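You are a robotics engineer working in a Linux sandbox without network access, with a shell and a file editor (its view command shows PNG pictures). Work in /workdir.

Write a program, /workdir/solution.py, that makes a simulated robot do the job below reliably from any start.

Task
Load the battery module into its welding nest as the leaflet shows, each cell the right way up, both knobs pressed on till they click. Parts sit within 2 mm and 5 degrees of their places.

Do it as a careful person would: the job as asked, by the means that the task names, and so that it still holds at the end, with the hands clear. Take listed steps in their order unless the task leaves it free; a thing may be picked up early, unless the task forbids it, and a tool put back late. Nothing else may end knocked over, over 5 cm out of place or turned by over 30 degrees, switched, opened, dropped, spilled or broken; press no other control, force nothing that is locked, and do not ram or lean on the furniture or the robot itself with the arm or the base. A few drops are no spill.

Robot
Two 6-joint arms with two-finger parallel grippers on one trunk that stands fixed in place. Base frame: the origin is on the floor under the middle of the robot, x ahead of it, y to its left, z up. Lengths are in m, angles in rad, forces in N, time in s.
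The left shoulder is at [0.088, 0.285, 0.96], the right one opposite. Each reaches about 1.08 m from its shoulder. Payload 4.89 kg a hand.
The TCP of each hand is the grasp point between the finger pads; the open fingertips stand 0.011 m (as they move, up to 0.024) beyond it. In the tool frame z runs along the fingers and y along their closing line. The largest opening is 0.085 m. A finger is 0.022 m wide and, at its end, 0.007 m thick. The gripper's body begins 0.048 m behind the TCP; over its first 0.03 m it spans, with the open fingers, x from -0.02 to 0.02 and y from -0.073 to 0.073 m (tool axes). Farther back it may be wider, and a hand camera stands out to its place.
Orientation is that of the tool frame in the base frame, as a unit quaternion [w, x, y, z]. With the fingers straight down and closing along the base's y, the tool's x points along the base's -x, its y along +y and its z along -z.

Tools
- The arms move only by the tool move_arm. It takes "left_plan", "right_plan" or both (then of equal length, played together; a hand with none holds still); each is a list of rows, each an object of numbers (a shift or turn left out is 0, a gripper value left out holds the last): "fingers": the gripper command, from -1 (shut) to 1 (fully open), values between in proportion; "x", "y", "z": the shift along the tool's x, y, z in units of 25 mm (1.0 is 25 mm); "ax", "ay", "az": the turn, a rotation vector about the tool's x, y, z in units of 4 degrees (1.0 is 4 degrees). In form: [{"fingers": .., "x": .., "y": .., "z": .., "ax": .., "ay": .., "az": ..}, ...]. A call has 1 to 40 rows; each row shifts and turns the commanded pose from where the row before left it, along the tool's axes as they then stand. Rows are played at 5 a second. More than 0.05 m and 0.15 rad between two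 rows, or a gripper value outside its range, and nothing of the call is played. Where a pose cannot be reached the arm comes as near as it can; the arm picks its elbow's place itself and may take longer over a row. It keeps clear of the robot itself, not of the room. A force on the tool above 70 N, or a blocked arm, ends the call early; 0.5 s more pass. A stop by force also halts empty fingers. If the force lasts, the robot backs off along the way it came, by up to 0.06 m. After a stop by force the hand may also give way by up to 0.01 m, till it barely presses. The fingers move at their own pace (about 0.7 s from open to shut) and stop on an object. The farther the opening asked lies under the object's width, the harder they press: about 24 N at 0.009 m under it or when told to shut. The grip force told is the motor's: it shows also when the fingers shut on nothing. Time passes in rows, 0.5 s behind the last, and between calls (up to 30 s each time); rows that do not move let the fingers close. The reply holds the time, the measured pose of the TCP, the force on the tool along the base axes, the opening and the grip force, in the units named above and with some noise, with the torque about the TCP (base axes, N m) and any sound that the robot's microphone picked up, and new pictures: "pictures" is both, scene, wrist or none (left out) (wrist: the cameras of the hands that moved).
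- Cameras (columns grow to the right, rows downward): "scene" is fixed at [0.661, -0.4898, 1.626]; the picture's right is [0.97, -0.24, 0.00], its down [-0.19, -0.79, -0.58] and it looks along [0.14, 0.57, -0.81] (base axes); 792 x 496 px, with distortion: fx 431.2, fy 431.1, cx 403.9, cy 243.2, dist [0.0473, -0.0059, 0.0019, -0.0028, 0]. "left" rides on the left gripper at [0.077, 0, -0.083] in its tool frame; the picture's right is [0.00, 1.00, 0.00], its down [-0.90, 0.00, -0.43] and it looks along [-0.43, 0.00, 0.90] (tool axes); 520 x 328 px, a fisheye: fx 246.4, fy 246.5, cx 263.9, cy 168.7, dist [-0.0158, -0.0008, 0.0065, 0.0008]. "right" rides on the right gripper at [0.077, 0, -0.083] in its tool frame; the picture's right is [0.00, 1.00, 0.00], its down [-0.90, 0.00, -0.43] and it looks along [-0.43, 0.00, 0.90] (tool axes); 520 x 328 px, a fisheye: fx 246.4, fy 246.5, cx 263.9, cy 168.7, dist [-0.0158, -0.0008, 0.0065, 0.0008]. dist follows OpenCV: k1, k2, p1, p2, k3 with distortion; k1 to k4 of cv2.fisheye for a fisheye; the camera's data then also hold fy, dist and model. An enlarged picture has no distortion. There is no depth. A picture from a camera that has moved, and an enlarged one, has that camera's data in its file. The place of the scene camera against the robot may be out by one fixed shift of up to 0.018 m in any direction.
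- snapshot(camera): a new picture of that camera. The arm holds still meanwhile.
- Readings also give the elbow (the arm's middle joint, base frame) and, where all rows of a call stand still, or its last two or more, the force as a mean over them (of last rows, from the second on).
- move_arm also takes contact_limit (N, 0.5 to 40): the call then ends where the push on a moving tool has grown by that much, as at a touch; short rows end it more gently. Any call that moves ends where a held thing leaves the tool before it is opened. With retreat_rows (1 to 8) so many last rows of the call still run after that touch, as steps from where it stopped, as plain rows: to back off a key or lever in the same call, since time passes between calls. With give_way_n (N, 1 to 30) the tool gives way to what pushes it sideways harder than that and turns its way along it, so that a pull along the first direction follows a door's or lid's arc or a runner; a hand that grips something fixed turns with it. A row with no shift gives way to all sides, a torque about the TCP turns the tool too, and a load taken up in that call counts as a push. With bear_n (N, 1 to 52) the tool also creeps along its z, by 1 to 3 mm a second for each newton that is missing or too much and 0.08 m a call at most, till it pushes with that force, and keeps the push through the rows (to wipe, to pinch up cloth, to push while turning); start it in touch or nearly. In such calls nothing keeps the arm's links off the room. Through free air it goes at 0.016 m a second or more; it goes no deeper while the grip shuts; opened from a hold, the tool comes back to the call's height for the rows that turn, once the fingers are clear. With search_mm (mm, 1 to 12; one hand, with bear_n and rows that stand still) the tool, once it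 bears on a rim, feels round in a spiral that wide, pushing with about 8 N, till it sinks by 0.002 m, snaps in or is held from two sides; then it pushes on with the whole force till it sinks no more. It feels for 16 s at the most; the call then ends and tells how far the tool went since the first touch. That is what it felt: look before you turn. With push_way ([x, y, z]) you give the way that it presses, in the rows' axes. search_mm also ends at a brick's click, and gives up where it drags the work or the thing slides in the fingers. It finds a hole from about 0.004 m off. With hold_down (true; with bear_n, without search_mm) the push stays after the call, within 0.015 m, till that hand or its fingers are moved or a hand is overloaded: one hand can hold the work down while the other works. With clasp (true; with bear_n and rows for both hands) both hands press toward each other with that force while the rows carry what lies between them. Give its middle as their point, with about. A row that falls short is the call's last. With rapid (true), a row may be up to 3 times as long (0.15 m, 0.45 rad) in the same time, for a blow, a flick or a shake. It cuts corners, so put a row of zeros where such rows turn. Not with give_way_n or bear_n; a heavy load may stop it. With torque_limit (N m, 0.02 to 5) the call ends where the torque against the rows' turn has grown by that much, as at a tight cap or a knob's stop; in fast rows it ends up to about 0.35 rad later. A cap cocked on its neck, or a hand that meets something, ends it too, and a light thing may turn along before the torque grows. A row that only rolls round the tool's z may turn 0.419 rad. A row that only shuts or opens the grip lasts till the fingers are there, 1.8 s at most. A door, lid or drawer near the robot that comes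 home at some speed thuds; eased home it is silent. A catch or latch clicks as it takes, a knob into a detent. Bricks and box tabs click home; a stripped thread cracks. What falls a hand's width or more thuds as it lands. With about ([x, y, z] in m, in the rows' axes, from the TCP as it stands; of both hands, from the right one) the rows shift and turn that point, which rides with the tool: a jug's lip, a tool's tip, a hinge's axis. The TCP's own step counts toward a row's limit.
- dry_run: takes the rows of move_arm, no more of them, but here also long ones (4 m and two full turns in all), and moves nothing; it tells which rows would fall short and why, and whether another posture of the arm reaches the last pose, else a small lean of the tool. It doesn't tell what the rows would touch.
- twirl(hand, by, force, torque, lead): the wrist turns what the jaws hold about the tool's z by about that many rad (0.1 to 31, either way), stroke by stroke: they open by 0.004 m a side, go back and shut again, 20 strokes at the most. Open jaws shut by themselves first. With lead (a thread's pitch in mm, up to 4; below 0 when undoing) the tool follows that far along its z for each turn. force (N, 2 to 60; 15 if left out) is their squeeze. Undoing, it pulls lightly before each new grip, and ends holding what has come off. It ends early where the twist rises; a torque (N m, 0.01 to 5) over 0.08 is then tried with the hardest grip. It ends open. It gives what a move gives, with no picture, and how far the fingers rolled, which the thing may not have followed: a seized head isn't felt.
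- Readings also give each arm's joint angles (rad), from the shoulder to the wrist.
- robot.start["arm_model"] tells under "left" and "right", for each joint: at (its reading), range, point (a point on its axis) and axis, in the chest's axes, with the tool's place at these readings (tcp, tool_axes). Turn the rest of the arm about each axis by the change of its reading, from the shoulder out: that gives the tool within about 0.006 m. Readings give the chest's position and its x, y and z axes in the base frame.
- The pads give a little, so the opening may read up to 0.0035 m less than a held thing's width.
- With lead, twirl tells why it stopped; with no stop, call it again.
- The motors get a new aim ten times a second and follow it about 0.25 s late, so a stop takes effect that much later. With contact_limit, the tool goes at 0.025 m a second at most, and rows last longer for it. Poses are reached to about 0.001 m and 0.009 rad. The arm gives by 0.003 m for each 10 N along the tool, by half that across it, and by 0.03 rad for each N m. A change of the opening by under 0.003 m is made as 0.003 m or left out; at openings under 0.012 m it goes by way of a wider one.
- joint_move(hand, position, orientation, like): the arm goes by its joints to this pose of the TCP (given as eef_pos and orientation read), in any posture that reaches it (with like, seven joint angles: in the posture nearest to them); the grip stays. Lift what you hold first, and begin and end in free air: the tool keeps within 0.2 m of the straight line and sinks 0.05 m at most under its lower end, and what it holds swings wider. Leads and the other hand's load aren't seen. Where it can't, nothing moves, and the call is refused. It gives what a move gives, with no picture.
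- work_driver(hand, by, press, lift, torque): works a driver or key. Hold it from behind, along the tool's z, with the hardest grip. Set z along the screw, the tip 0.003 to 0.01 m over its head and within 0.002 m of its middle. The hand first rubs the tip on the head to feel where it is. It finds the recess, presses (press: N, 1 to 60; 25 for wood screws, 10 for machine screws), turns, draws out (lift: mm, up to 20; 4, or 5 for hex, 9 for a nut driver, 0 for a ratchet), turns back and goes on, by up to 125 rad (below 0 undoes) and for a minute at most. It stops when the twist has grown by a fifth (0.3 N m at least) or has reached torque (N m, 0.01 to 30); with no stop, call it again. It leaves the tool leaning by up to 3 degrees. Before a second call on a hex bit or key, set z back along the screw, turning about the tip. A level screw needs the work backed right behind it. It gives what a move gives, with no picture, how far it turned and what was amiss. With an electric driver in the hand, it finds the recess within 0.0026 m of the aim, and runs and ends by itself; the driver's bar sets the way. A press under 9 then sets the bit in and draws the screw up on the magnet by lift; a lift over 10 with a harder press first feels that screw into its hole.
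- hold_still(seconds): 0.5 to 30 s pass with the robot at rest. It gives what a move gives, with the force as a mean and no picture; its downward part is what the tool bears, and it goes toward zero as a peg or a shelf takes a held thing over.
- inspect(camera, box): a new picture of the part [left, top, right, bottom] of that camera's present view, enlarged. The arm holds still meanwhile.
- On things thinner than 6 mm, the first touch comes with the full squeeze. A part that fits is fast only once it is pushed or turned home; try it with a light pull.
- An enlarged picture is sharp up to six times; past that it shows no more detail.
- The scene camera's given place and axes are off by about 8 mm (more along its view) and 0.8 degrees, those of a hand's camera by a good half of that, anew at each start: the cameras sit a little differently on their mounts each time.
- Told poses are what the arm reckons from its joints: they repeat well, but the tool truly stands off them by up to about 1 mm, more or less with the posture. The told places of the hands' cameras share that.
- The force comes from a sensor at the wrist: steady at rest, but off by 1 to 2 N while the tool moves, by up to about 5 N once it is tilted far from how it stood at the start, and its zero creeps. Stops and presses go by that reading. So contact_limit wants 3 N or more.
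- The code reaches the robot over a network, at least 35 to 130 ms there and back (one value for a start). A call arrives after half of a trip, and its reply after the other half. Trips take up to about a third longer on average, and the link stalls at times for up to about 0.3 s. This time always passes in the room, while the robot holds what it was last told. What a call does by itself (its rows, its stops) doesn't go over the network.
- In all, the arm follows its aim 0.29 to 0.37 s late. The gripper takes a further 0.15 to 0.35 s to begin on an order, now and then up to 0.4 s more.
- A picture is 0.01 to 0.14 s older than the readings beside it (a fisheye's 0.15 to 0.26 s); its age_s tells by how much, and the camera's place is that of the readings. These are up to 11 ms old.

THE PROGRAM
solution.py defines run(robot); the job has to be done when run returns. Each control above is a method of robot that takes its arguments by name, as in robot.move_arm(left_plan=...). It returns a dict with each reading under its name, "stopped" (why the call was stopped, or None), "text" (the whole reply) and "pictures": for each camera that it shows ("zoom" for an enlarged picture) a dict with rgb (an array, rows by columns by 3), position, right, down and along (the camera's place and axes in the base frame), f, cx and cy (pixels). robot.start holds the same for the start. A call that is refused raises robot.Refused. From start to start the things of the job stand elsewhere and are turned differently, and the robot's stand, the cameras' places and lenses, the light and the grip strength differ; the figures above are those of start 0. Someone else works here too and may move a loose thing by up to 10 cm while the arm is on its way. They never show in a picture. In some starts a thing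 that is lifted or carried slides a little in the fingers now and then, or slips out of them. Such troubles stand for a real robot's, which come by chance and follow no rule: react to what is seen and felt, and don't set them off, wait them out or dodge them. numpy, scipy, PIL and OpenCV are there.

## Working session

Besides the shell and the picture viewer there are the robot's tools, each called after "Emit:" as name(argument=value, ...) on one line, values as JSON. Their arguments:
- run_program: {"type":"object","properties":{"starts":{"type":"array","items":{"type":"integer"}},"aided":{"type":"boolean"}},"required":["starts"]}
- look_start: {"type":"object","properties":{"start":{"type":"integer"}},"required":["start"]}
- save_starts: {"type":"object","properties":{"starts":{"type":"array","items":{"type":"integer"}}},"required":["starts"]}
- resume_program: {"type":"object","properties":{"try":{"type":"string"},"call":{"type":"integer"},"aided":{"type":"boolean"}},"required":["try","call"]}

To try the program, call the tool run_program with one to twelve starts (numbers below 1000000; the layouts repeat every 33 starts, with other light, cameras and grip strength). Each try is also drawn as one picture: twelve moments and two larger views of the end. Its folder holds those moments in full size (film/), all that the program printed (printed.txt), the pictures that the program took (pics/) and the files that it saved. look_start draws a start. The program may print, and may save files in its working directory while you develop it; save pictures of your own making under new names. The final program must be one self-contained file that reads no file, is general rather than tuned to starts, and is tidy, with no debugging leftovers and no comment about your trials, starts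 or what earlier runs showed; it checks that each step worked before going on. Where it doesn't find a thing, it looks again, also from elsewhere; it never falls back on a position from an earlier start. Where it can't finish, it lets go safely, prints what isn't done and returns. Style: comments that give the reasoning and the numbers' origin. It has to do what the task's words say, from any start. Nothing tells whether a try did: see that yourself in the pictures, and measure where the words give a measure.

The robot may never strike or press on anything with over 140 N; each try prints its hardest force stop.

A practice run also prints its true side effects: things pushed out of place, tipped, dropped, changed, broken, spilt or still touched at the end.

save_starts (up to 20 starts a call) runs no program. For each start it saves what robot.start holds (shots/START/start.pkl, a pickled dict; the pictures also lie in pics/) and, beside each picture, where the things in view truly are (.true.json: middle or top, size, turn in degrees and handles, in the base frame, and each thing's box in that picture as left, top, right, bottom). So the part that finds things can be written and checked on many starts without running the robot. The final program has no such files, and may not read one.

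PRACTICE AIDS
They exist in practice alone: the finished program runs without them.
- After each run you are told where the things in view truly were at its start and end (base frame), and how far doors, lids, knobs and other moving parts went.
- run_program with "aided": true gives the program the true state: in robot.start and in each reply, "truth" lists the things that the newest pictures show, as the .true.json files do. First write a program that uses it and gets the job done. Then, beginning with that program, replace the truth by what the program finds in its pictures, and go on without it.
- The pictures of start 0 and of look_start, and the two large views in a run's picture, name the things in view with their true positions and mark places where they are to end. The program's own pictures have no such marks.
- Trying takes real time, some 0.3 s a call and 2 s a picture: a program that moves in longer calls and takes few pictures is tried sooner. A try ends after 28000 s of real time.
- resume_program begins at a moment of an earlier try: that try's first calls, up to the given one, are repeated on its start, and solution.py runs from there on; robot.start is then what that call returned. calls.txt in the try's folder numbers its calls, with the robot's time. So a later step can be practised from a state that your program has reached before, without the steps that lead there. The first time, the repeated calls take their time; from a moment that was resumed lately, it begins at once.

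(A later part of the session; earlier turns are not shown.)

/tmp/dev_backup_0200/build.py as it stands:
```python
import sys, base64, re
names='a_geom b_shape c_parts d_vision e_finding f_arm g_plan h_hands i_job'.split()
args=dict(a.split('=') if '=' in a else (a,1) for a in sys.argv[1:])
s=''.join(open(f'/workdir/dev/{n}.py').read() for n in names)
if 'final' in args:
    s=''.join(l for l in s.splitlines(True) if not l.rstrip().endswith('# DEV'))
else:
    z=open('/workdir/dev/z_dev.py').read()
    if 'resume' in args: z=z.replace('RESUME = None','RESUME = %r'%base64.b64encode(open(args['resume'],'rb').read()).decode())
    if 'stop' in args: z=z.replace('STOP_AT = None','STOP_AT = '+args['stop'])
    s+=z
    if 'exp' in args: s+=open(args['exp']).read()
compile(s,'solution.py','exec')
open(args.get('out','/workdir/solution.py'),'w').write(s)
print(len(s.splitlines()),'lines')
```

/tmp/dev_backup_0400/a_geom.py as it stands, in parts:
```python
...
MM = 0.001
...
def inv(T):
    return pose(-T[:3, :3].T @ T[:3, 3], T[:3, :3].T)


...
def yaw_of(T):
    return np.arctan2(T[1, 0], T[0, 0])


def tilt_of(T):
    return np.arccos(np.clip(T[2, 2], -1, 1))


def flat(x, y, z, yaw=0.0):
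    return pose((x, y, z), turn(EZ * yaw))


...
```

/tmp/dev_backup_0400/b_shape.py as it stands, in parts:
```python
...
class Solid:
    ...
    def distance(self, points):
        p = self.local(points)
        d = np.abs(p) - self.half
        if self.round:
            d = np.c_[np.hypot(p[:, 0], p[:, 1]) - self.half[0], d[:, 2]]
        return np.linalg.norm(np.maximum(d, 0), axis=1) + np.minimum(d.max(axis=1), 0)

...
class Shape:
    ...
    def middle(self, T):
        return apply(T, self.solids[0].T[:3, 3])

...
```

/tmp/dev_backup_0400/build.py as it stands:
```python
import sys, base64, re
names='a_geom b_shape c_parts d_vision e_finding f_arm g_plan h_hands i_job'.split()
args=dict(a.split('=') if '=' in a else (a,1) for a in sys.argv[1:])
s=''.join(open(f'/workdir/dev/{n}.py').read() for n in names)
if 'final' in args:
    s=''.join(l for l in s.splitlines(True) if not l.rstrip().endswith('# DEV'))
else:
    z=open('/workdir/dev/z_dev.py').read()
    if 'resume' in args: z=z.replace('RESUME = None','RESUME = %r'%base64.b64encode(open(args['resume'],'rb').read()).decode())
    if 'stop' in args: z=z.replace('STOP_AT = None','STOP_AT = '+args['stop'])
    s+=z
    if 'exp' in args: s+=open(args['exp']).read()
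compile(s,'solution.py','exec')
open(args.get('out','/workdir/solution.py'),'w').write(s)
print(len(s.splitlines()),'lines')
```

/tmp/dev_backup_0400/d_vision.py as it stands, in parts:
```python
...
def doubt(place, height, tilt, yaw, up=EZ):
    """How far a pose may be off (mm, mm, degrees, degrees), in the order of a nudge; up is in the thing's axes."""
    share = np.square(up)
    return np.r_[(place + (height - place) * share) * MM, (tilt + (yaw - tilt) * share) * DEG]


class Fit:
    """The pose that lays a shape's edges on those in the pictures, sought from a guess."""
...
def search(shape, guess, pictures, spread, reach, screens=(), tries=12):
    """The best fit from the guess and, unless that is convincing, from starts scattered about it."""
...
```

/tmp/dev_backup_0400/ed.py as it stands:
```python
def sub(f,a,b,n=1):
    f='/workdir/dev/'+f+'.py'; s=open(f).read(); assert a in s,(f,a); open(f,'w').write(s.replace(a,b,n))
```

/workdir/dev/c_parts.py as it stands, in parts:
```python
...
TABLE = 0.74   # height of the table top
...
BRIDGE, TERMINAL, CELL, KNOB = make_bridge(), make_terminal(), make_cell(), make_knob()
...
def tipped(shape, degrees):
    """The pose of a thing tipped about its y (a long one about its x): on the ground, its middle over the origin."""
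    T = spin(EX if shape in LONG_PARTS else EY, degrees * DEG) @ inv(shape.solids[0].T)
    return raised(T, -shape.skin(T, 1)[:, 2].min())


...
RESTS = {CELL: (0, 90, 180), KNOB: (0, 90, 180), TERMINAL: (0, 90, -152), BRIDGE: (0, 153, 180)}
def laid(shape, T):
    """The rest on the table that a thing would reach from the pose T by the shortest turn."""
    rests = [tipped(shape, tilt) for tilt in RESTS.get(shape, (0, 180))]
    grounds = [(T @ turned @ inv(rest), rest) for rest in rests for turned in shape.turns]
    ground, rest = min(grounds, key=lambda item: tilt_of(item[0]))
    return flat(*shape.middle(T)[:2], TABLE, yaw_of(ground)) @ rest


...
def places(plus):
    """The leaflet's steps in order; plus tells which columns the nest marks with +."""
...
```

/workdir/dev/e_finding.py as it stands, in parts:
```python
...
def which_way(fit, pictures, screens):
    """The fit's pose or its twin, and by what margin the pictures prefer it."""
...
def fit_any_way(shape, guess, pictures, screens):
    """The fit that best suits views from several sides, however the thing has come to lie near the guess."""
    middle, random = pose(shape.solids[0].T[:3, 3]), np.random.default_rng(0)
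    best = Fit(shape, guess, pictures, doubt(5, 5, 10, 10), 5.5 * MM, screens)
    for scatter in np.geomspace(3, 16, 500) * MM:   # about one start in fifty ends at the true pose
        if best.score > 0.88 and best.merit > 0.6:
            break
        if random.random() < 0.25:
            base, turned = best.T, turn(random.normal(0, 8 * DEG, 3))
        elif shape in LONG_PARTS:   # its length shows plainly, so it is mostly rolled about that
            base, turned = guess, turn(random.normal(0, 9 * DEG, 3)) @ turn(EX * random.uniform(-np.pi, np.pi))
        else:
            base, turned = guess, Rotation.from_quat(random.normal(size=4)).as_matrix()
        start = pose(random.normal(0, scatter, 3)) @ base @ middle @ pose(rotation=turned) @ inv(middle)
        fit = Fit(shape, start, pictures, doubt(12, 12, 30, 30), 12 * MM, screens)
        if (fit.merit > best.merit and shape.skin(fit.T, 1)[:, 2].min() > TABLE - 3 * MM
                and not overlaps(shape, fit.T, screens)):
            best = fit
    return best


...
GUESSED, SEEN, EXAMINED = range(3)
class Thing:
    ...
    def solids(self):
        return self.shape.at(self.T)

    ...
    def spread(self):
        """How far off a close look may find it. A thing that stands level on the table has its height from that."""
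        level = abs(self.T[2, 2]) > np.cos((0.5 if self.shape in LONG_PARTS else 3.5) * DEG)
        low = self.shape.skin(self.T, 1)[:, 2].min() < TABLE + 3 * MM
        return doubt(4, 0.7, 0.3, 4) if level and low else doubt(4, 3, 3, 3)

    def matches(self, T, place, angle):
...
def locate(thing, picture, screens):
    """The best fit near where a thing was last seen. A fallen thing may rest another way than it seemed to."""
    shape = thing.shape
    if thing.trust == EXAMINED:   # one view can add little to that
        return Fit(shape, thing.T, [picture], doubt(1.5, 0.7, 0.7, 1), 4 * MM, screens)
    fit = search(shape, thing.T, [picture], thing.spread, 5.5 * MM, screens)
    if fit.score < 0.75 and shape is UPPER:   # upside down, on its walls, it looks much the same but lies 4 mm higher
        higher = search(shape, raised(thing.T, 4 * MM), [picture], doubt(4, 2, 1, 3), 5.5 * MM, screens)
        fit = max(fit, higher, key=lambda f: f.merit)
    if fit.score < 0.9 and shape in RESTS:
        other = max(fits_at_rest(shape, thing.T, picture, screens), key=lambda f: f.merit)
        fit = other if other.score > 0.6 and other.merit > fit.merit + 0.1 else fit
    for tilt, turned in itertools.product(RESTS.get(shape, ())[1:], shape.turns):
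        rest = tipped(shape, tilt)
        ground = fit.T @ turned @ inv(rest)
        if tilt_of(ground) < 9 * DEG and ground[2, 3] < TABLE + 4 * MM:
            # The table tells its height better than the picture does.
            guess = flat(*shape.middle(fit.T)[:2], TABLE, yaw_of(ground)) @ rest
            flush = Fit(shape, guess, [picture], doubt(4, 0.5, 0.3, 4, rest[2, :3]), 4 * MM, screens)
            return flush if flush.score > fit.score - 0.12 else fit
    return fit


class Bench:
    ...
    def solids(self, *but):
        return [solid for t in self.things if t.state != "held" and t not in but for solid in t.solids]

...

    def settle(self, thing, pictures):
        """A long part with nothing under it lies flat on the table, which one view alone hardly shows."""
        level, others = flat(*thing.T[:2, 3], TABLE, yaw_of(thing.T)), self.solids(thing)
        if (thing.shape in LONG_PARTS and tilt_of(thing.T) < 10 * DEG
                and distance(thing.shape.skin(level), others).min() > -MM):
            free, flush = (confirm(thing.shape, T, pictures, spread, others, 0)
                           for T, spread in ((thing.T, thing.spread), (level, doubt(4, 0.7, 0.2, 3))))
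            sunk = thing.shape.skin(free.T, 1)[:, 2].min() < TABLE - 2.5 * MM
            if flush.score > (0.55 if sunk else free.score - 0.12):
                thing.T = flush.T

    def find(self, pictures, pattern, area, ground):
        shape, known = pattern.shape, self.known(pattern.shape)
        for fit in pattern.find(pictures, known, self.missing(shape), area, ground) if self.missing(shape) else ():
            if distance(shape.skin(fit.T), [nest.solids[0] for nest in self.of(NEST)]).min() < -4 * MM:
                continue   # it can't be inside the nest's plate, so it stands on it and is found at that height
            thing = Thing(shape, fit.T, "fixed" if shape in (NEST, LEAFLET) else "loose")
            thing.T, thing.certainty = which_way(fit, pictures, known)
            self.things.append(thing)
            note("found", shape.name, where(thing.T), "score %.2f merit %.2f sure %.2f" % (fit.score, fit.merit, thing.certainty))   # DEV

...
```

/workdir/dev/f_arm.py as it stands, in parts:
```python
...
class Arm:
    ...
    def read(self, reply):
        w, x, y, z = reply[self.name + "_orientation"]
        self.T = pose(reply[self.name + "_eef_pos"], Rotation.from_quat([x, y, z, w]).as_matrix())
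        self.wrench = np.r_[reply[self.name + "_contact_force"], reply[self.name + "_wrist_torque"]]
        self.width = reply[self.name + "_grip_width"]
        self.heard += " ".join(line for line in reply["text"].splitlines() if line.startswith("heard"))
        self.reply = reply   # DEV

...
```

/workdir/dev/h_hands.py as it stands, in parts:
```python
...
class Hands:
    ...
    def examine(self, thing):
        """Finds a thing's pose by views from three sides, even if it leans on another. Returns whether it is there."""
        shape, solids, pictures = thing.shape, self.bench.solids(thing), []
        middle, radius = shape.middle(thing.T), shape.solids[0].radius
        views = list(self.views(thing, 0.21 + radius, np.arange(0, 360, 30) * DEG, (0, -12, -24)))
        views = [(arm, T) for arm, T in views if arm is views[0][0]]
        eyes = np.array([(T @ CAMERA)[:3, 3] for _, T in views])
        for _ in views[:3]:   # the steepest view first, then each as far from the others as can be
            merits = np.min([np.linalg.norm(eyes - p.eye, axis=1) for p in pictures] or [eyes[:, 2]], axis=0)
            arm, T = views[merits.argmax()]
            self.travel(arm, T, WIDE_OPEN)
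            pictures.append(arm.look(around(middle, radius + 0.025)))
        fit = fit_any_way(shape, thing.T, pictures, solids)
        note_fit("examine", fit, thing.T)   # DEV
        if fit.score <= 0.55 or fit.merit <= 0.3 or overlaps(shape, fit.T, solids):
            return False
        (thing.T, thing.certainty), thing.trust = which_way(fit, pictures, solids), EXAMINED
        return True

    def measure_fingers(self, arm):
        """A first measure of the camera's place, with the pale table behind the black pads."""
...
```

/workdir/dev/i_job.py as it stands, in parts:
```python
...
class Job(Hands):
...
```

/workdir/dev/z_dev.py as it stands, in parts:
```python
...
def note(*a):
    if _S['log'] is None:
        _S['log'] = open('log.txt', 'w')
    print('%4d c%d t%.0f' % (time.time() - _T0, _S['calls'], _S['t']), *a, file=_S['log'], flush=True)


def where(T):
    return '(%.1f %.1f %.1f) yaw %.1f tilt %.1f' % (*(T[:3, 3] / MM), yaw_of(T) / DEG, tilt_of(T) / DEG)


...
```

View /workdir/view/a.png

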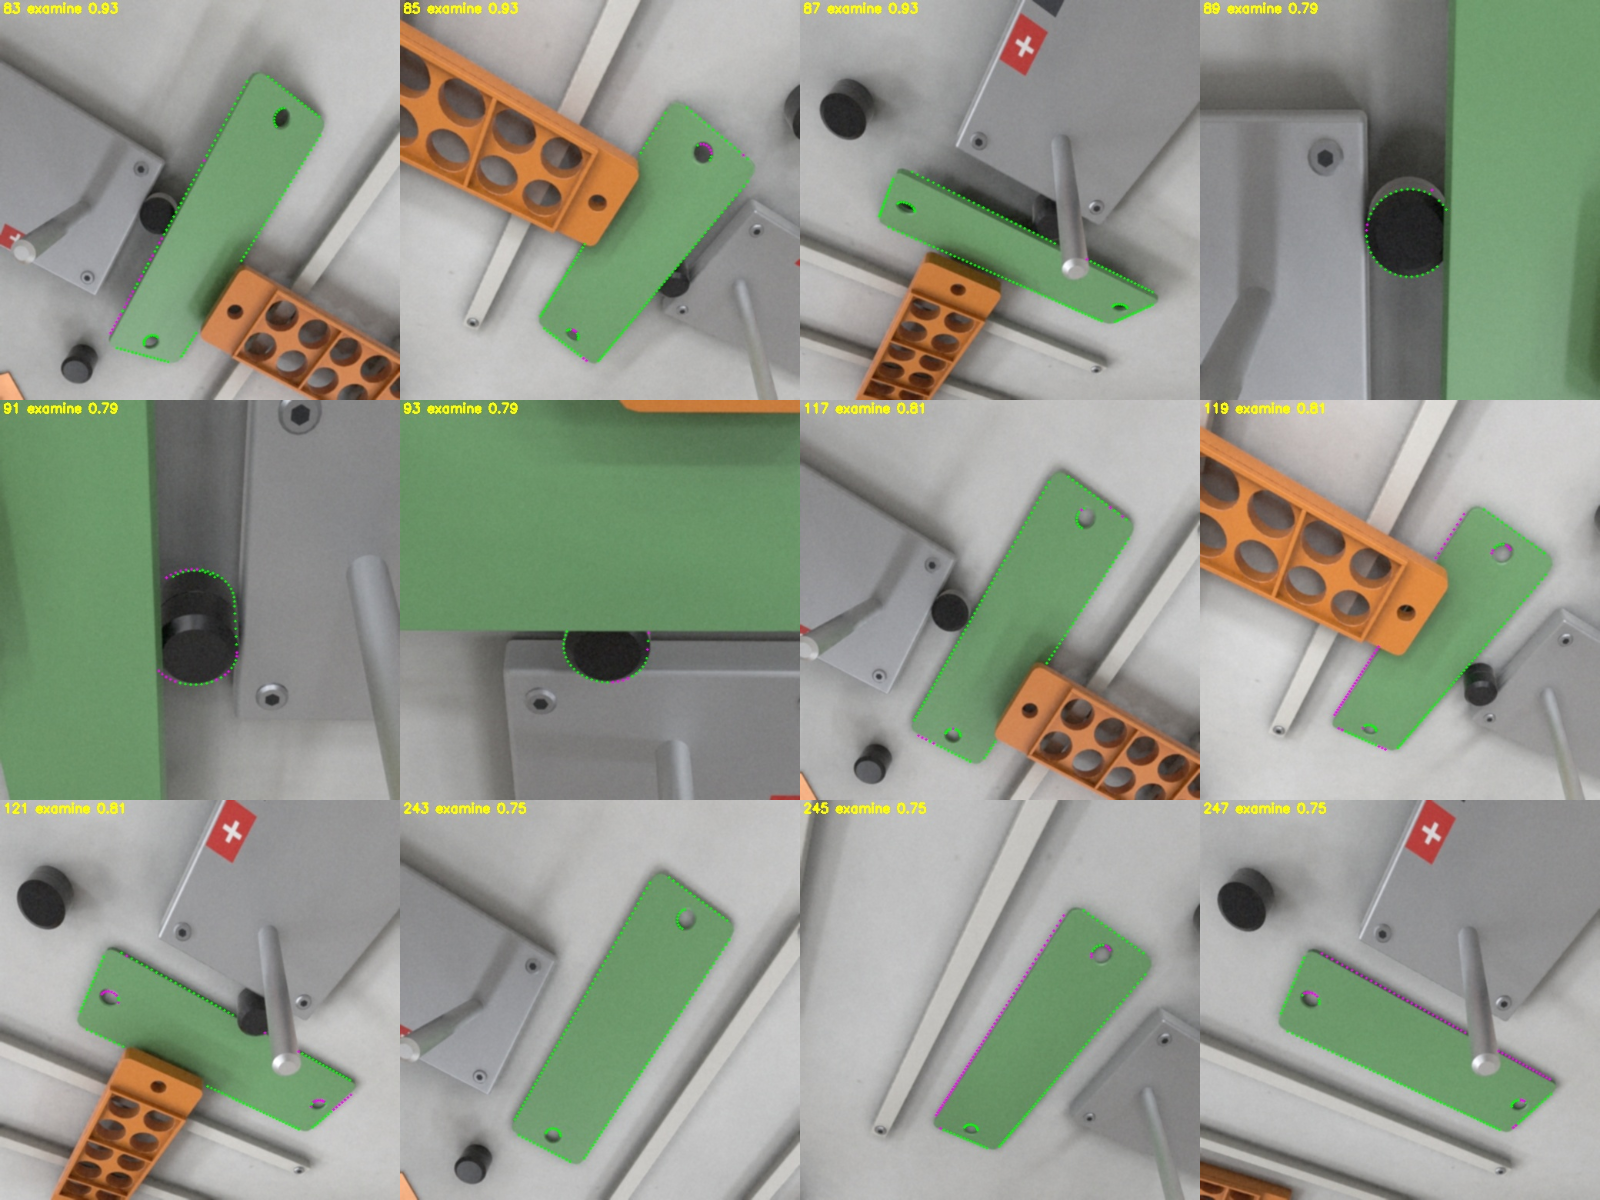

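```bash
cd /workdir && cat > /tmp/e5.py <<'EOF'
exec(open('/workdir/dev/ed.py').read())
sub('c_parts','''    rests = [tipped(shape, tilt) for tilt in RESTS.get(shape, (0, 180))]
    grounds = [(T @ turned @ inv(rest), rest) for rest in rests for turned in shape.turns]
    ground, rest = min(grounds, key=lambda item: tilt_of(item[0]))
    return flat(*shape.middle(T)[:2], TABLE, yaw_of(ground)) @ rest
''','''    rests = (tipped(shape, tilt) @ turned for tilt in RESTS.get(shape, (0, 180)) for turned in shape.turns)
    rest = min(rests, key=lambda rest: tilt_of(T @ inv(rest)))
    return flat(*shape.middle(T)[:2], TABLE, yaw_of(T @ inv(rest))) @ rest
''')
sub('e_finding','''    best = Fit(shape, guess, pictures, doubt(5, 5, 10, 10), 5.5 * MM, screens)
    for scatter''','''    best = first = Fit(shape, guess, pictures, doubt(5, 5, 10, 10), 5.5 * MM, screens)
    for scatter''')
sub('e_finding','''        if (fit.merit > best.merit and shape.skin''','''        if (fit.merit > max(best.merit, first.merit + 0.04) and shape.skin''')
sub('e_finding','''        return doubt(4, 0.7, 0.3, 4) if level and low else doubt(4, 3, 3, 3)
''','''        if level and low:
            return doubt(4, 0.7, 0.3, 4)
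        return doubt(2, 1, 1.5, 1.5) if self.trust == EXAMINED else doubt(4, 3, 3, 3)
''')
sub('e_finding','''    if thing.trust == EXAMINED:   # one view can add little to that
        return Fit(shape, thing.T, [picture], doubt(1.5, 0.7, 0.7, 1), 4 * MM, screens)
    fit = search(shape, thing.T, [picture], thing.spread, 5.5 * MM, screens)
''','''    fit = search(shape, thing.T, [picture], thing.spread, 5.5 * MM, screens)
    if thing.trust == EXAMINED:   # one view can't overrule three
        return fit
''')
sub('e_finding','''    def settle(self, thing, pictures):''','''    def level(self, thing):
        """A thing with nothing under it lies flat on the table, though views that are out by 1 mm may tilt it."""
        T = laid(thing.shape, thing.T)
        skin = thing.shape.skin(T)
        if np.abs(skin - thing.shape.skin(thing.T)).max() < 5 * MM and distance(skin, self.solids(thing)).min() > -MM:
            thing.T = T

    def settle(self, thing, pictures):''')
sub('h_hands','''        (thing.T, thing.certainty), thing.trust = which_way(fit, pictures, solids), EXAMINED
''','''        (thing.T, thing.certainty), thing.trust = which_way(fit, pictures, solids), EXAMINED
        self.bench.level(thing)
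        note("examined", shape.name, where(thing.T), "sure %.2f" % thing.certainty)   # DEV
''')
EOF
python3 /tmp/e5.py && cat > dev/x7.py <<'EOF'

# examine every loose thing once, and each place while it is still empty
_step = Job.step
_seen = set()
def step(self, place):
    if not _seen:
        _seen.add(0)
        cells = 0
        for t in self.bench.loose:
            cells += t.shape is CELL
            if t.shape is CELL and cells % 3 != 1: continue
            twin = Thing(t.shape, t.T, "loose"); self.bench.things.remove(t)
            note("TEST true", t.shape.name, where(t.T), "sure %.2f" % t.certainty)
            note("TEST ->", self.examine(twin)); self.bench.things.append(t)
    if place not in _seen and (place.shape is not CELL or self.places.index(place) in (2, 3, 8, 11)):
        _seen.add(place)
        note("TEST empty", place.name)
        note("TEST ->", self.examine(Thing(place.shape, self.bench.nest @ place.T, "loose")))
    return _step(self, place)
Job.step = step
EOF
python3 dev/build.py exp=dev/x7.py; cat dev/b_shape.py | sed -n 60,169p
```

```text
2655 lines
            p = [(self.half[0] * np.cos(b), self.half[0] * np.sin(b), z) for b in a for z in grid[2]]
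            p += [(0, 0, -self.half[2]), (0, 0, self.half[2])]
        else:
            p = np.array(list(itertools.product(*grid)))
            p = p[(np.abs(p) > self.half - 1e-9).any(axis=1)]
        return apply(self.T, p)


def block(x, y, z):
    """A box from its ranges in mm."""
    ranges = np.sort(np.array([x, y, z], float)) * MM
    return Solid(pose(ranges.mean(axis=1)), np.diff(ranges)[:, 0] / 2)


def drum(x, y, radius, z):
    """An upright cylinder from its middle, radius and range of height in mm."""
    return Solid(shift(x * MM, y * MM, np.mean(z) * MM), np.array([radius, radius, (z[1] - z[0]) / 2]) * MM, True)


def rectangle(x, y, corner=0.0, spacing=3.0):
    """Points (mm) and outward normals along a rectangle's sides, sparing its corners."""
    points, normals = [], []
    for axis, (along, ends) in enumerate(((y, x), (x, y))):
        n = max(2, round((along[1] - along[0] - 2 * corner) / spacing))
        for s in along[0] + corner + (np.arange(n) + 0.5) / n * (along[1] - along[0] - 2 * corner):
            for end, sign in zip(ends, (-1, 1)):
                points.append((end, s) if axis == 0 else (s, end))
                normals.append((sign, 0) if axis == 0 else (0, sign))
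    return np.array(points, float), np.array(normals, float)


def line(a, b, n, normal):
    return np.linspace(a, b, n), np.tile(np.array(normal, float), (n, 1))


def circle(x, y, radius, n=20):
    a = (np.arange(n) + 0.5) * 2 * np.pi / n
    normals = np.c_[np.cos(a), np.sin(a)]
    return normals * radius + (x, y), normals


class Shape:
    """What is known of one kind of thing. All sizes are given in mm, in the thing's own axes."""

    def __init__(self, name):
        self.name, self.solids, self.rods = name, [], []
        self.edges = np.zeros((0, 16))
        self.turns = [np.eye(4)]   # the turns that change nothing about it
        self.pitch = 0.0   # of its row of holes, if it has one
        self.even = False   # all of one colour, so that an edge with its own body behind it is no outline
        self.blur = 0.0   # by how many pixels its edges may seem out of place in a view from afar
        self.twin = None   # a turn that leaves the outline as it is, though not the faint edges within

    def edge(self, outline, z, colour, face=1, hole=False, paint=False, crease=True, faint=False):
        """An edge between an upright wall and the top (face 1) or bottom (face -1), or a painted line."""
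        points, normals = outline
        n = len(points)
        wall = np.c_[normals, np.zeros(n)] * (-1 if hole else 1)
        kind = 3 if faint else 2 if paint else int(crease)
        rows = np.c_[points * MM, np.full(n, z * MM), np.cross(EZ, wall), wall,
                     np.tile(np.r_[EZ * face, colour, kind], (n, 1))]
        self.edges = np.vstack([self.edges, rows])

    def slab(self, outline, z, colour, crease=True):
        self.edge(outline, z[1], colour, crease=crease)
        self.edge(outline, z[0], colour, face=-1, crease=crease)

    def rod(self, x, y, radius, z, colour):
        """The two flanks of an upright cylinder, which depend on where it is seen from."""
        self.rods.append((np.array([x, y]) * MM, radius * MM, np.array(z) * MM, colour))

    def include(self, other, height):
        """Takes in another shape that sits this much higher."""
        edges = other.edges.copy()
        edges[:, 2] += height
        self.edges = np.vstack([self.edges, edges])
        self.solids += other.at(shift(z=height))
        self.rods += [(middle, radius, z + height, colour) for middle, radius, z, colour in other.rods]

    def at(self, T):
        return [solid.at(T) for solid in self.solids]

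    def middle(self, T):
        return apply(T, self.solids[0].T[:3, 3])

    def skin(self, T, spacing=8 * MM):
        return np.vstack([solid.skin(spacing) for solid in self.at(T)])

    def seen_from(self, eye):
        """Points, tangents, outward normals and colours of the edges that face the eye."""
        point, tangent, wall, face, colour = (self.edges[:, i:i + 3] for i in range(0, 15, 3))
        kind = self.edges[:, 15]
        view = unit(eye - point)
        a, b = (wall * view).sum(axis=1), (face * view).sum(axis=1)
        outline = np.where(kind == 2, b > 0.1, (a > 0) != (b > 0)) & (kind != 3)
        crease = (kind == 1) & (a > 0.12) & (b > 0.12) | (kind == 3) & (b > 0.12)
        colour = np.where(outline[:, None], colour, 0)
        rows = [np.c_[point, tangent, wall, colour, crease][outline | crease]]
        for middle, radius, z, tint in self.rods:
            d = eye[:2] - middle
            if np.linalg.norm(d) < 1.3 * radius:
                continue
            shortened = np.linalg.norm(d) / np.linalg.norm(np.r_[d, eye[2] - z.mean()])
            heights = np.linspace(z[0], z[1], max(2, round((z[1] - z[0]) * shortened / (1.8 * MM))))
            for sign in (-1, 1):
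                angle = np.arctan2(d[1], d[0]) + sign * np.arccos(radius / np.linalg.norm(d))
                out = np.array([np.cos(angle), np.sin(angle), 0])
                rows.append([np.r_[middle + radius * out[:2], h, EZ, out, tint, 0] for h in heights])
        rows = np.vstack(rows)
        return rows[:, 0:3], rows[:, 3:6], rows[:, 6:9], rows[:, 9:12], rows[:, 12] > 0
```

Emit:
run_program(starts=[135,136])

```text
start 135: the program ran to its end; ended at 2296 s after 682 calls; force stops 0; side effects: none; picture: runs/043_start135/film.png
truly, at the start (base frame, m): insulating plate middle [0.736, -0.325, 0.752], turned -88.0 degrees; lower cell frame middle [0.905, -0.337, 0.779], turned -89.0 degrees; upper cell frame middle [0.826, -0.36, 0.758], turned -90.0 degrees; battery cell middle [0.828, 0.289, 0.775], turned -90.0 degrees; battery cell middle [0.882, 0.289, 0.775], turned -90.0 degrees; battery cell middle [0.828, 0.237, 0.775], turned -90.0 degrees; battery cell middle [0.882, 0.237, 0.775], turned -90.0 degrees; battery cell middle [0.828, 0.185, 0.775], turned -90.0 degrees; battery cell middle [0.917, 0.175, 0.775], turned 51.0 degrees; battery cell middle [0.828, 0.133, 0.775], turned -90.0 degrees; battery cell middle [0.882, 0.133, 0.775], turned -90.0 degrees; battery cell middle [0.828, 0.081, 0.775], turned -90.0 degrees; battery cell middle [0.882, 0.081, 0.775], turned -90.0 degrees; bridge bus bar middle [0.981, 0.188, 0.746], turned -82.0 degrees; bridge bus bar middle [0.923, -0.107, 0.746], turned 179.0 degrees; terminal bus bar middle [0.632, -0.22, 0.746], turned 62.0 degrees
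truly, at the end (base frame, m): insulating plate middle [0.835, -0.09, 0.757], turned -90.0 degrees; lower cell frame middle [0.835, -0.09, 0.788], turned -90.0 degrees; upper cell frame middle [0.835, -0.09, 0.825], turned -90.0 degrees; battery cell middle [0.848, -0.064, 0.794], turned -15.0 degrees; battery cell middle [0.848, -0.116, 0.794], turned -29.0 degrees; battery cell middle [0.822, -0.038, 0.794], turned -42.0 degrees; battery cell middle [0.822, -0.064, 0.794], turned -82.0 degrees; battery cell middle [0.822, -0.09, 0.794], turned -113.0 degrees; battery cell middle [0.822, -0.116, 0.794], turned -154.0 degrees; battery cell middle [0.848, -0.09, 0.794], turned -46.0 degrees; battery cell middle [0.822, -0.142, 0.794], turned -114.0 degrees; battery cell middle [0.848, -0.142, 0.794], turned 165.0 degrees; bridge bus bar middle [0.835, -0.103, 0.835], turned -90.0 degrees; bridge bus bar middle [0.835, -0.051, 0.835], turned 90.0 degrees; terminal bus bar middle [0.835, -0.143, 0.835], turned -90.0 degrees; welding mask middle [0.835, -0.09, 0.841], turned 90.0 degrees
Trying again: the lower cell frame is no longer where it was
Trying again: the upper cell frame slipped out of the fingers
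Trying again: the welding mask slipped out of the fingers
The module is loaded and both knobs have clicked.

start 136: the program ran to its end; ended at 2181 s after 674 calls; force stops 0; side effects: none; picture: runs/043_start136/film.png
truly, at the start (base frame, m): insulating plate middle [0.746, -0.36, 0.752], turned -92.0 degrees; lower cell frame middle [1.069, -0.354, 0.769], turned 61.0 degrees; upper cell frame middle [0.901, -0.342, 0.758], turned -94.0 degrees; battery cell middle [0.828, 0.289, 0.775], turned -90.0 degrees; battery cell middle [0.923, 0.246, 0.775], turned -151.0 degrees; battery cell middle [0.828, 0.237, 0.775], turned -90.0 degrees; battery cell middle [0.882, 0.237, 0.775], turned -90.0 degrees; battery cell middle [0.828, 0.185, 0.775], turned -90.0 degrees; battery cell middle [0.882, 0.185, 0.775], turned -90.0 degrees; battery cell middle [0.828, 0.133, 0.775], turned -90.0 degrees; battery cell middle [0.882, 0.133, 0.775], turned -90.0 degrees; battery cell middle [0.85, 0.031, 0.775], turned -161.0 degrees; battery cell middle [0.882, 0.081, 0.775], turned -90.0 degrees; bridge bus bar middle [0.921, -0.098, 0.746], turned 27.0 degrees; bridge bus bar middle [0.725, 0.112, 0.746], turned -132.0 degrees; terminal bus bar middle [0.728, -0.037, 0.746], turned 22.0 degrees
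truly, at the end (base frame, m): insulating plate middle [0.835, -0.09, 0.757], turned -90.0 degrees; lower cell frame middle [0.835, -0.09, 0.788], turned 90.0 degrees; upper cell frame middle [0.835, -0.09, 0.825], turned -90.0 degrees; battery cell middle [0.822, -0.142, 0.794], turned 108.0 degrees; battery cell middle [0.822, -0.064, 0.794], turned 81.0 degrees; battery cell middle [0.848, -0.064, 0.794], turned -75.0 degrees; battery cell middle [0.848, -0.116, 0.794], turned -52.0 degrees; battery cell middle [0.822, -0.038, 0.794], turned -45.0 degrees; battery cell middle [0.822, -0.09, 0.794], turned -113.0 degrees; battery cell middle [0.822, -0.116, 0.794], turned -9.0 degrees; bridge bus bar middle [0.835, -0.103, 0.835], turned 90.0 degrees; bridge bus bar middle [0.835, -0.051, 0.835], turned 89.0 degrees; terminal bus bar middle [0.835, -0.143, 0.835], turned -90.0 degrees; welding mask middle [0.835, -0.09, 0.841], turned -90.0 degrees; lock knob middle [0.835, -0.01, 0.863], turned -63.0 degrees; lock knob middle [0.835, -0.17, 0.863], turned 130.0 degrees
Trying again: the insulating plate slipped out of the fingers
Trying again: the battery cell slipped out of the fingers
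The module is loaded and both knobs have clicked.
```

```bash
cd /workdir; for r in 135 136; do echo == $r; grep -a "TEST\|examine\|MISHAP" runs/043_start$r/log.txt | grep -av "TEST ->" | sed 's/ err \[[^]]*\]//; s/pics.*//; s/fit examine//' | cut -c1-170; done
```

```text
== 135
 132 c41 t104 TEST true insulating plate (736.2 -324.6 751.6) yaw -88.4 tilt 0.6 sure inf
 178 c47 t120  insulating plate score 0.82 merit 0.82 n 490 moved [0.3 0.0 -1.3 | -0.77 0.48 -0.13] (736.2 -324.9 750.2) yaw -88.6 tilt 0.6 
 178 c47 t120 examined insulating plate (736.2 -324.9 750.2) yaw -88.6 tilt 0.6 sure inf
 178 c47 t120 TEST true upper cell frame (825.7 -360.2 750.8) yaw -90.0 tilt 1.8 sure 0.20
 247 c53 t167  upper cell frame score 0.87 merit 0.82 n 750 moved [0.1 0.7 -0.8 | 1.76 -0.07 -0.18] (826.4 -360.3 750.0) yaw -90.2 tilt 0.1 
 248 c53 t167 examined upper cell frame (826.4 -360.3 750.0) yaw -90.2 tilt 0.1 sure 0.22
 248 c53 t167 TEST true lower cell frame (774.8 -713.0 754.7) yaw -179.8 tilt 20.5 sure inf
 332 c59 t208  lower cell frame score 0.37 merit 0.37 n 769 moved [-1.2 -32.4 41.4 | -84.46 -0.89 -0.87] (775.6 -668.1 782.1) yaw 179.8 tilt 64.0 
 332 c59 t208 TEST true welding mask (687.7 114.7 740.0) yaw -164.6 tilt 0.0 sure inf
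 398 c66 t256  welding mask score 0.68 merit 0.68 n 702 moved [0.2 0.4 -0.0 | 0.08 -0.37 0.21] (687.7 114.2 740.0) yaw -164.4 tilt 0.4 
 398 c66 t256 examined welding mask (687.8 114.3 740.0) yaw -164.4 tilt 0.0 sure inf
 398 c66 t256 TEST true battery cell (826.4 133.6 740.0) yaw 0.0 tilt 0.0 sure inf
 419 c72 t303  battery cell score 0.95 merit 0.80 n 212 moved [-0.1 0.7 -0.4 | 0.42 0.40 -0.01] (826.4 134.4 739.5) yaw -0.0 tilt 0.6 
 419 c72 t303 examined battery cell (826.4 134.4 739.5) yaw -0.0 tilt 0.6 sure inf
 419 c72 t303 TEST true battery cell (826.6 81.7 740.0) yaw 0.0 tilt 0.0 sure inf
 474 c78 t321  battery cell score 0.80 merit 0.67 n 210 moved [0.9 0.4 -0.9 | -0.01 -0.20 -0.00] (827.5 82.1 739.0) yaw -0.0 tilt 0.2 
 474 c78 t321 examined battery cell (827.5 82.1 739.0) yaw -0.0 tilt 0.2 sure inf
 474 c78 t321 TEST true battery cell (826.1 237.2 740.0) yaw 0.0 tilt 0.1 sure inf
 534 c84 t362  battery cell score 0.73 merit 0.61 n 211 moved [2.1 -1.0 -0.1 | -1.61 -0.95 0.00] (828.2 236.2 739.9) yaw 0.0 tilt 1.8 
 534 c84 t362 examined battery cell (828.2 236.2 739.9) yaw 0.0 tilt 1.8 sure inf
 534 c84 t362 TEST true battery cell (879.7 134.0 740.0) yaw 0.0 tilt 0.0 sure inf
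 603 c90 t405  battery cell score 0.82 merit 0.69 n 211 moved [1.1 0.1 -0.6 | -0.02 0.18 -0.09] (880.8 134.1 739.3) yaw -0.1 tilt 0.2 
 603 c90 t405 examined battery cell (880.8 134.1 739.3) yaw -0.1 tilt 0.2 sure inf
 603 c90 t405 TEST true bridge bus bar (923.0 -107.1 739.9) yaw -1.1 tilt 0.0 sure 0.18
 657 c97 t449  bridge bus bar score 0.86 merit 0.86 n 283 moved [0.4 -0.6 0.5 | -0.46 0.15 -0.24] (923.3 -107.7 740.4) yaw -1.4 tilt 0.5 
 657 c97 t449 examined bridge bus bar (923.4 -107.7 740.0) yaw -1.4 tilt 0.0 sure 0.12
 657 c97 t449 TEST true bridge bus bar (979.6 189.1 739.9) yaw 98.5 tilt 0.0 sure 0.21
 708 c104 t493  bridge bus bar score 0.76 merit 0.76 n 265 moved [-0.1 -1.3 -0.1 | 0.38 -0.05 0.06] (980.9 189.3 739.8) yaw 98.5 tilt 0.4 
 708 c104 t493 examined bridge bus bar (980.9 189.3 740.0) yaw 98.5 tilt 0.0 sure 0.12
 708 c104 t493 TEST true terminal bus bar (632.6 -219.8 739.9) yaw 61.4 tilt 0.0 sure 0.31
 763 c111 t540  terminal bus bar score 0.88 merit 0.88 n 215 moved [-0.6 -0.0 1.1 | 0.07 0.99 0.07] (632.3 -220.4 741.1) yaw 61.5 tilt 1.0 
 763 c111 t540 examined terminal bus bar (632.3 -220.4 740.0) yaw 61.5 tilt 0.0 sure 0.58
 763 c111 t540 TEST true knob (725.3 -155.7 740.0) yaw 0.0 tilt 0.1 sure 0.38
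 812 c117 t582  knob score 0.88 merit 0.88 n 188 moved [-0.6 -0.4 -0.1 | 0.98 0.46 -0.37] (724.6 -156.1 739.9) yaw -0.4 tilt 1.0 
 812 c117 t582 examined knob (724.7 -156.2 740.0) yaw -0.4 tilt 0.0 sure 0.41
 812 c117 t582 TEST true knob (636.2 -329.4 740.0) yaw -0.0 tilt 0.0 sure 0.39
 829 c123 t629  knob score 0.90 merit 0.90 n 188 moved [-0.5 -0.9 0.2 | 0.12 -0.66 -0.01] (635.7 -330.3 740.2) yaw -0.0 tilt 0.6 
 829 c123 t629 examined knob (635.6 -330.4 740.0) yaw -0.0 tilt 0.0 sure 0.40
 829 c123 t629 TEST empty insulating plate
 872 c129 t642  insulating plate score 0.17 merit 0.16 n 391 moved [12.9 -5.7 9.4 | -160.83 -0.19 -0.15] (829.7 -103.5 764.6) yaw -90.1 tilt 160.8 
 961 c178 t761 TEST empty lower cell frame
1051 c184 t778  lower cell frame score 0.28 merit 0.28 n 856 moved [9.5 -23.8 32.3 | -105.91 -0.01 0.12] (811.6 -100.0 791.6) yaw -90.2 tilt 105.9 
1065 c188 t814 MISHAP the lower cell frame is no longer where it was
1203 c212 t872  lower cell frame score 0.76 merit 0.75 n 1033 moved [-0.1 -0.3 1.1 | 0.17 -0.30 0.04] (905.4 -337.3 750.7) yaw -89.4 tilt 0.6 
1203 c212 t872 examined lower cell frame (905.4 -337.3 750.7) yaw -89.4 tilt 0.6 sure inf
1272 c238 t949 TEST empty cell 1 of the back row
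1326 c244 t967  battery cell score 0.20 merit 0.16 n 169 moved [40.7 2.1 19.3 | 123.60 -18.93 -117.35] (850.6 -79.3 778.6) yaw -170.6 tilt 93.3 
1360 c259 t1027 TEST empty cell 2 of the back row
1409 c265 t1039  battery cell score 0.18 merit 0.15 n 272 moved [10.1 1.3 1.5 | -9.38 -32.90 20.82] (849.9 -54.5 827.8) yaw 63.8 tilt 146.0 
1583 c361 t1289 TEST empty cell 2 of the front row
1628 c368 t1308  battery cell score 0.23 merit 0.23 n 356 moved [1.1 -0.1 -23.1 | 2.54 -3.89 -0.45] (822.4 -63.4 852.4) yaw 90.3 tilt 175.4 
1738 c431 t1481 TEST empty cell 5 of the front row
1784 c437 t1495  battery cell score 0.23 merit 0.23 n 297 moved [-1.7 -4.9 20.9 | -8.43 0.81 4.26] (817.3 -140.8 780.2) yaw -86.1 tilt 8.5 
1819 c453 t1556 TEST empty upper cell frame
1881 c460 t1576  upper cell frame score 0.09 merit 0.08 n 673 moved [-0.3 -0.8 -0.6 | -0.59 0.61 0.46] (834.6 -90.2 816.7) yaw -89.8 tilt 0.8 
1898 c467 t1618 MISHAP the upper cell frame slipped out of the fingers
1984 c491 t1675  upper cell frame score 0.81 merit 0.76 n 784 moved [-0.3 -0.5 -0.2 | 1.06 0.27 0.09] (825.4 -360.1 749.5) yaw -90.6 tilt 0.4 
1984 c491 t1675 examined upper cell frame (825.4 -360.1 749.5) yaw -90.6 tilt 0.4 sure 0.25
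2149 c512 t1742 TEST empty terminal bus bar
2204 c518 t1758  terminal bus bar score 0.59 merit 0.55 n 131 moved [-2.8 -2.7 1.5 | -1.76 17.66 -0.36] (832.5 -139.7 830.8) yaw -90.9 tilt 17.7 
2204 c518 t1758 examined terminal bus bar (832.5 -139.7 830.8) yaw -90.9 tilt 17.7 sure 0.23
2303 c532 t1820 TEST empty left bridge bus bar
2350 c538 t1832  bridge bus bar score 0.48 merit 0.46 n 223 moved [-3.0 2.9 1.4 | 0.27 1.85 -0.10] (838.5 -48.6 830.7) yaw -90.3 tilt 1.9 
2443 c553 t1888 TEST empty middle bridge bus bar
2510 c559 t1903  bridge bus bar score 0.50 merit 0.50 n 284 moved [1.9 -1.4 7.5 | 0.42 -0.89 0.15] (833.9 -105.5 836.8) yaw -90.1 tilt 1.0 
2600 c575 t1964 TEST empty welding mask
2690 c582 t1981  welding mask score 0.30 merit 0.29 n 512 moved [1.8 -4.4 23.9 | 175.88 1.80 -5.45] (831.0 -92.4 855.2) yaw -89.2 tilt 174.6 
2750 c589 t2026 MISHAP the welding mask slipped out of the fingers
2855 c612 t2064  welding mask score 0.56 merit 0.56 n 702 moved [0.2 -0.2 -0.6 | -0.68 -0.42 -0.32] (687.9 112.5 739.4) yaw -164.6 tilt 0.8 
2855 c612 t2064 examined welding mask (688.1 112.3 740.0) yaw -164.6 tilt 0.0 sure inf
2962 c634 t2134 TEST empty left knob
3021 c640 t2152  knob score 0.79 merit 0.35 n 14 moved [17.3 6.5 -19.8 | -70.30 -2.98 66.81] (842.2 -27.9 831.5) yaw -33.6 tilt 65.8 
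3021 c640 t2152 examined knob (842.2 -27.9 831.5) yaw -33.6 tilt 65.8 sure 0.00
3117 c660 t2217 TEST empty right knob
3175 c666 t2233  knob score 0.67 merit 0.44 n 60 moved [-10.6 17.5 -15.5 | -64.31 106.39 -38.62] (852.6 -160.0 835.8) yaw 164.5 tilt 120.0 
3175 c666 t2233 examined knob (852.6 -160.0 835.8) yaw 164.5 tilt 120.0 sure 0.00
== 136
  75 c41 t84 TEST true insulating plate (745.6 -361.0 750.7) yaw -92.2 tilt 0.5 sure inf
 114 c47 t101  insulating plate score 0.87 merit 0.87 n 483 moved [-1.0 0.6 -0.3 | -1.23 0.31 -0.29] (746.2 -360.0 750.4) yaw -92.5 tilt 0.9 
 114 c47 t101 examined insulating plate (746.2 -360.0 750.4) yaw -92.5 tilt 0.9 sure inf
 114 c47 t101 TEST true upper cell frame (901.2 -342.3 750.5) yaw -94.1 tilt 3.6 sure 0.20
 183 c53 t148  upper cell frame score 0.83 merit 0.78 n 736 moved [-0.0 -0.1 -0.7 | -3.96 0.14 -0.13] (901.1 -342.3 749.8) yaw -94.2 tilt 0.3 
 183 c53 t148 examined upper cell frame (901.1 -342.3 749.8) yaw -94.2 tilt 0.3 sure 0.33
 183 c53 t148 TEST true lower cell frame (1069.0 -354.7 740.0) yaw -119.5 tilt 0.0 sure inf
 201 c59 t184  lower cell frame score 0.92 merit 0.91 n 1046 moved [-0.3 -0.3 0.5 | 0.19 0.14 -0.10] (1068.9 -354.3 740.5) yaw -119.6 tilt 0.2 
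 201 c59 t184 examined lower cell frame (1068.9 -354.3 740.0) yaw -119.6 tilt 0.0 sure inf
 201 c59 t184 TEST true welding mask (728.4 311.6 740.0) yaw -63.4 tilt 0.0 sure inf
 216 c66 t203  welding mask score 0.90 merit 0.90 n 702 moved [-0.7 0.0 0.7 | 0.64 0.01 -0.03] (728.1 312.2 740.7) yaw -63.5 tilt 0.6 
 216 c66 t203 examined welding mask (727.9 312.1 740.0) yaw -63.5 tilt 0.0 sure inf
 216 c66 t203 TEST true battery cell (850.0 31.4 740.0) yaw 0.0 tilt 0.2 sure inf
 264 c72 t217  battery cell score 0.80 merit 0.80 n 306 moved [0.1 -0.7 1.4 | -0.33 0.07 0.69] (850.1 30.7 741.4) yaw 0.7 tilt 0.5 
 264 c72 t217 examined battery cell (850.0 31.0 740.0) yaw 0.7 tilt 0.0 sure inf
 264 c72 t217 TEST true battery cell (828.1 185.7 740.0) yaw 0.0 tilt 0.0 sure inf
 284 c78 t259  battery cell score 0.90 merit 0.76 n 215 moved [0.1 -1.1 0.7 | -0.50 0.18 0.04] (828.2 184.7 740.6) yaw 0.0 tilt 0.5 
 284 c78 t259 examined battery cell (828.2 184.7 740.6) yaw 0.0 tilt 0.5 sure inf
 284 c78 t259 TEST true battery cell (882.0 236.9 740.0) yaw -0.0 tilt 0.0 sure inf
 293 c84 t272  battery cell score 0.93 merit 0.79 n 215 moved [0.1 0.2 1.0 | -0.03 -0.02 0.35] (882.1 237.1 741.0) yaw 0.4 tilt 0.0 
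 293 c84 t272 examined battery cell (882.1 237.1 741.0) yaw 0.4 tilt 0.0 sure inf
 293 c84 t272 TEST true battery cell (882.1 185.6 740.0) yaw 0.0 tilt 0.0 sure inf
 302 c90 t282  battery cell score 0.95 merit 0.80 n 213 moved [0.2 0.3 1.1 | 0.25 -0.27 -2.46] (882.3 185.9 741.1) yaw -2.5 tilt 0.4 
 302 c90 t282 examined battery cell (882.3 185.9 741.1) yaw -2.5 tilt 0.4 sure inf
 302 c90 t282 TEST true bridge bus bar (921.5 -97.5 739.9) yaw 27.1 tilt 0.0 sure 0.16
 339 c97 t297  bridge bus bar score 0.84 merit 0.84 n 277 moved [-0.3 -0.4 -0.1 | 0.81 -0.02 0.11] (921.4 -98.0 739.8) yaw 27.2 tilt 0.8 
 339 c97 t297 examined bridge bus bar (921.5 -98.0 740.0) yaw 27.2 tilt 0.0 sure 0.13
 339 c97 t297 TEST true bridge bus bar (724.4 111.9 740.0) yaw 47.7 tilt 0.0 sure 0.20
 394 c104 t346  bridge bus bar score 0.80 merit 0.80 n 277 moved [0.4 -0.2 1.1 | 1.45 -0.11 -179.94] (724.8 112.1 741.1) yaw -132.2 tilt 0.9 
 394 c104 t346 examined bridge bus bar (724.8 112.1 740.0) yaw -132.2 tilt 0.0 sure 0.12
 394 c104 t346 TEST true terminal bus bar (727.8 -36.9 740.0) yaw 22.5 tilt 0.0 sure 0.00
 451 c111 t396  terminal bus bar score 0.81 merit 0.81 n 204 moved [-0.0 -0.3 0.8 | -0.18 -0.79 -0.47] (727.9 -37.2 740.8) yaw 22.0 tilt 0.8 
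 451 c111 t396 examined terminal bus bar (727.9 -37.2 740.0) yaw 22.0 tilt 0.0 sure 0.57
 451 c111 t396 TEST true knob (663.5 -240.1 740.0) yaw -0.0 tilt 0.0 sure 0.37
 497 c117 t444  knob score 0.88 merit 0.88 n 184 moved [-0.4 1.0 0.0 | 0.90 1.35 -27.15] (663.1 -239.1 740.0) yaw -27.1 tilt 1.6 
 497 c117 t444 examined knob (663.3 -239.3 740.0) yaw -27.2 tilt 0.0 sure 0.41
 497 c117 t444 TEST true knob (739.1 -93.8 740.0) yaw 0.0 tilt 0.0 sure 0.35
 545 c123 t481  knob score 0.85 merit 0.85 n 185 moved [-0.8 -1.4 -0.2 | 1.33 -0.37 -0.05] (738.3 -95.2 739.8) yaw -0.1 tilt 1.4 
 545 c123 t481 examined knob (738.2 -95.5 740.0) yaw -0.0 tilt 0.0 sure 0.39
 545 c123 t481 TEST empty insulating plate
 603 c129 t524  insulating plate score 0.15 merit 0.14 n 377 moved [-13.5 -26.2 27.9 | -102.16 -0.09 -0.14] (808.7 -76.4 783.7) yaw -90.3 tilt 102.2 
 676 c150 t623 MISHAP the insulating plate slipped out of the fingers
 756 c174 t673  insulating plate score 0.83 merit 0.83 n 474 moved [-0.1 0.5 -0.3 | -0.71 0.01 -0.15] (742.5 -360.5 749.8) yaw -95.0 tilt 0.9 
 756 c174 t673 examined insulating plate (742.5 -360.5 749.8) yaw -95.0 tilt 0.9 sure inf
 821 c201 t753 TEST empty lower cell frame
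 906 c207 t764  lower cell frame score 0.30 merit 0.29 n 924 moved [0.3 -5.3 -9.8 | -16.88 0.12 0.05] (829.5 -90.3 750.1) yaw -90.3 tilt 16.9 
 985 c246 t876 TEST empty cell 1 of the back row
1042 c252 t890  battery cell score 0.22 merit 0.19 n 209 moved [39.5 4.5 15.8 | 54.54 -71.23 -59.37] (852.4 -77.7 775.6) yaw -178.4 tilt 84.6 
1075 c267 t952 TEST empty cell 2 of the back row
1130 c273 t965  battery cell score 0.09 merit 0.08 n 233 moved [5.1 -0.8 0.4 | -0.02 0.67 -0.00] (847.2 -59.0 829.4) yaw 89.7 tilt 179.3 
1147 c279 t1011 MISHAP the battery cell slipped out of the fingers
1290 c303 t1078  battery cell score 0.81 merit 0.81 n 352 moved [-2.2 0.9 2.0 | 0.16 -0.75 -1.35] (817.0 285.0 767.2) yaw -158.5 tilt 83.6 
1290 c303 t1078 examined battery cell (817.0 285.0 767.2) yaw -158.5 tilt 83.6 sure inf
1486 c396 t1328 TEST empty cell 2 of the front row
1535 c403 t1348  battery cell score 0.23 merit 0.22 n 271 moved [0.9 10.7 -14.6 | 7.94 -0.98 20.30] (832.7 -63.2 844.5) yaw 69.5 tilt 172.0 
1654 c466 t1526 TEST empty cell 5 of the front row
1690 c472 t1536  battery cell score 0.15 merit 0.14 n 279 moved [-16.3 -4.0 45.6 | 114.96 69.42 62.55] (817.6 -125.7 805.4) yaw -16.7 tilt 121.3 
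1728 c490 t1608 TEST empty upper cell frame
1803 c497 t1627  upper cell frame score 0.08 merit 0.08 n 647 moved [0.3 0.4 -1.1 | -0.78 0.43 0.17] (835.3 -90.3 816.8) yaw -90.1 tilt 0.9 
1847 c518 t1696 TEST empty terminal bus bar
1880 c524 t1708  terminal bus bar score 0.61 merit 0.52 n 111 moved [-2.1 -2.2 1.5 | -0.24 8.44 0.07] (832.4 -140.0 831.3) yaw -90.2 tilt 8.4 
1905 c538 t1761 TEST empty left bridge bus bar
1943 c544 t1778  bridge bus bar score 0.43 merit 0.43 n 282 moved [-1.8 -1.6 6.6 | 0.83 -0.04 -0.03] (833.5 -49.3 836.5) yaw -90.3 tilt 0.8 
2073 c558 t1834 TEST empty middle bridge bus bar
2129 c564 t1849  bridge bus bar score 0.50 merit 0.50 n 278 moved [2.1 -1.8 7.1 | 0.62 -1.04 -0.80] (833.0 -105.1 837.0) yaw -91.1 tilt 1.2 
2212 c578 t1903 TEST empty welding mask
2275 c584 t1912  welding mask score 0.30 merit 0.29 n 541 moved [-0.4 -8.4 20.7 | -170.77 1.27 -3.76] (826.5 -89.7 852.5) yaw -91.3 tilt 170.5 
2484 c631 t2023 TEST empty left knob
2549 c638 t2043  knob score 0.31 merit 0.31 n 175 moved [28.8 19.8 71.5 | 121.79 63.88 -30.63] (855.0 -39.0 923.3) yaw -44.9 tilt 133.8 
2636 c652 t2101 TEST empty right knob
2695 c658 t2116  knob score 0.67 merit 0.46 n 57 moved [12.4 -13.8 -20.2 | -55.42 -60.05 71.06] (820.6 -182.4 831.6) yaw -2.0 tilt 75.4 
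2695 c658 t2116 examined knob (820.6 -182.4 831.6) yaw -2.0 tilt 75.4 sure 0.00
```

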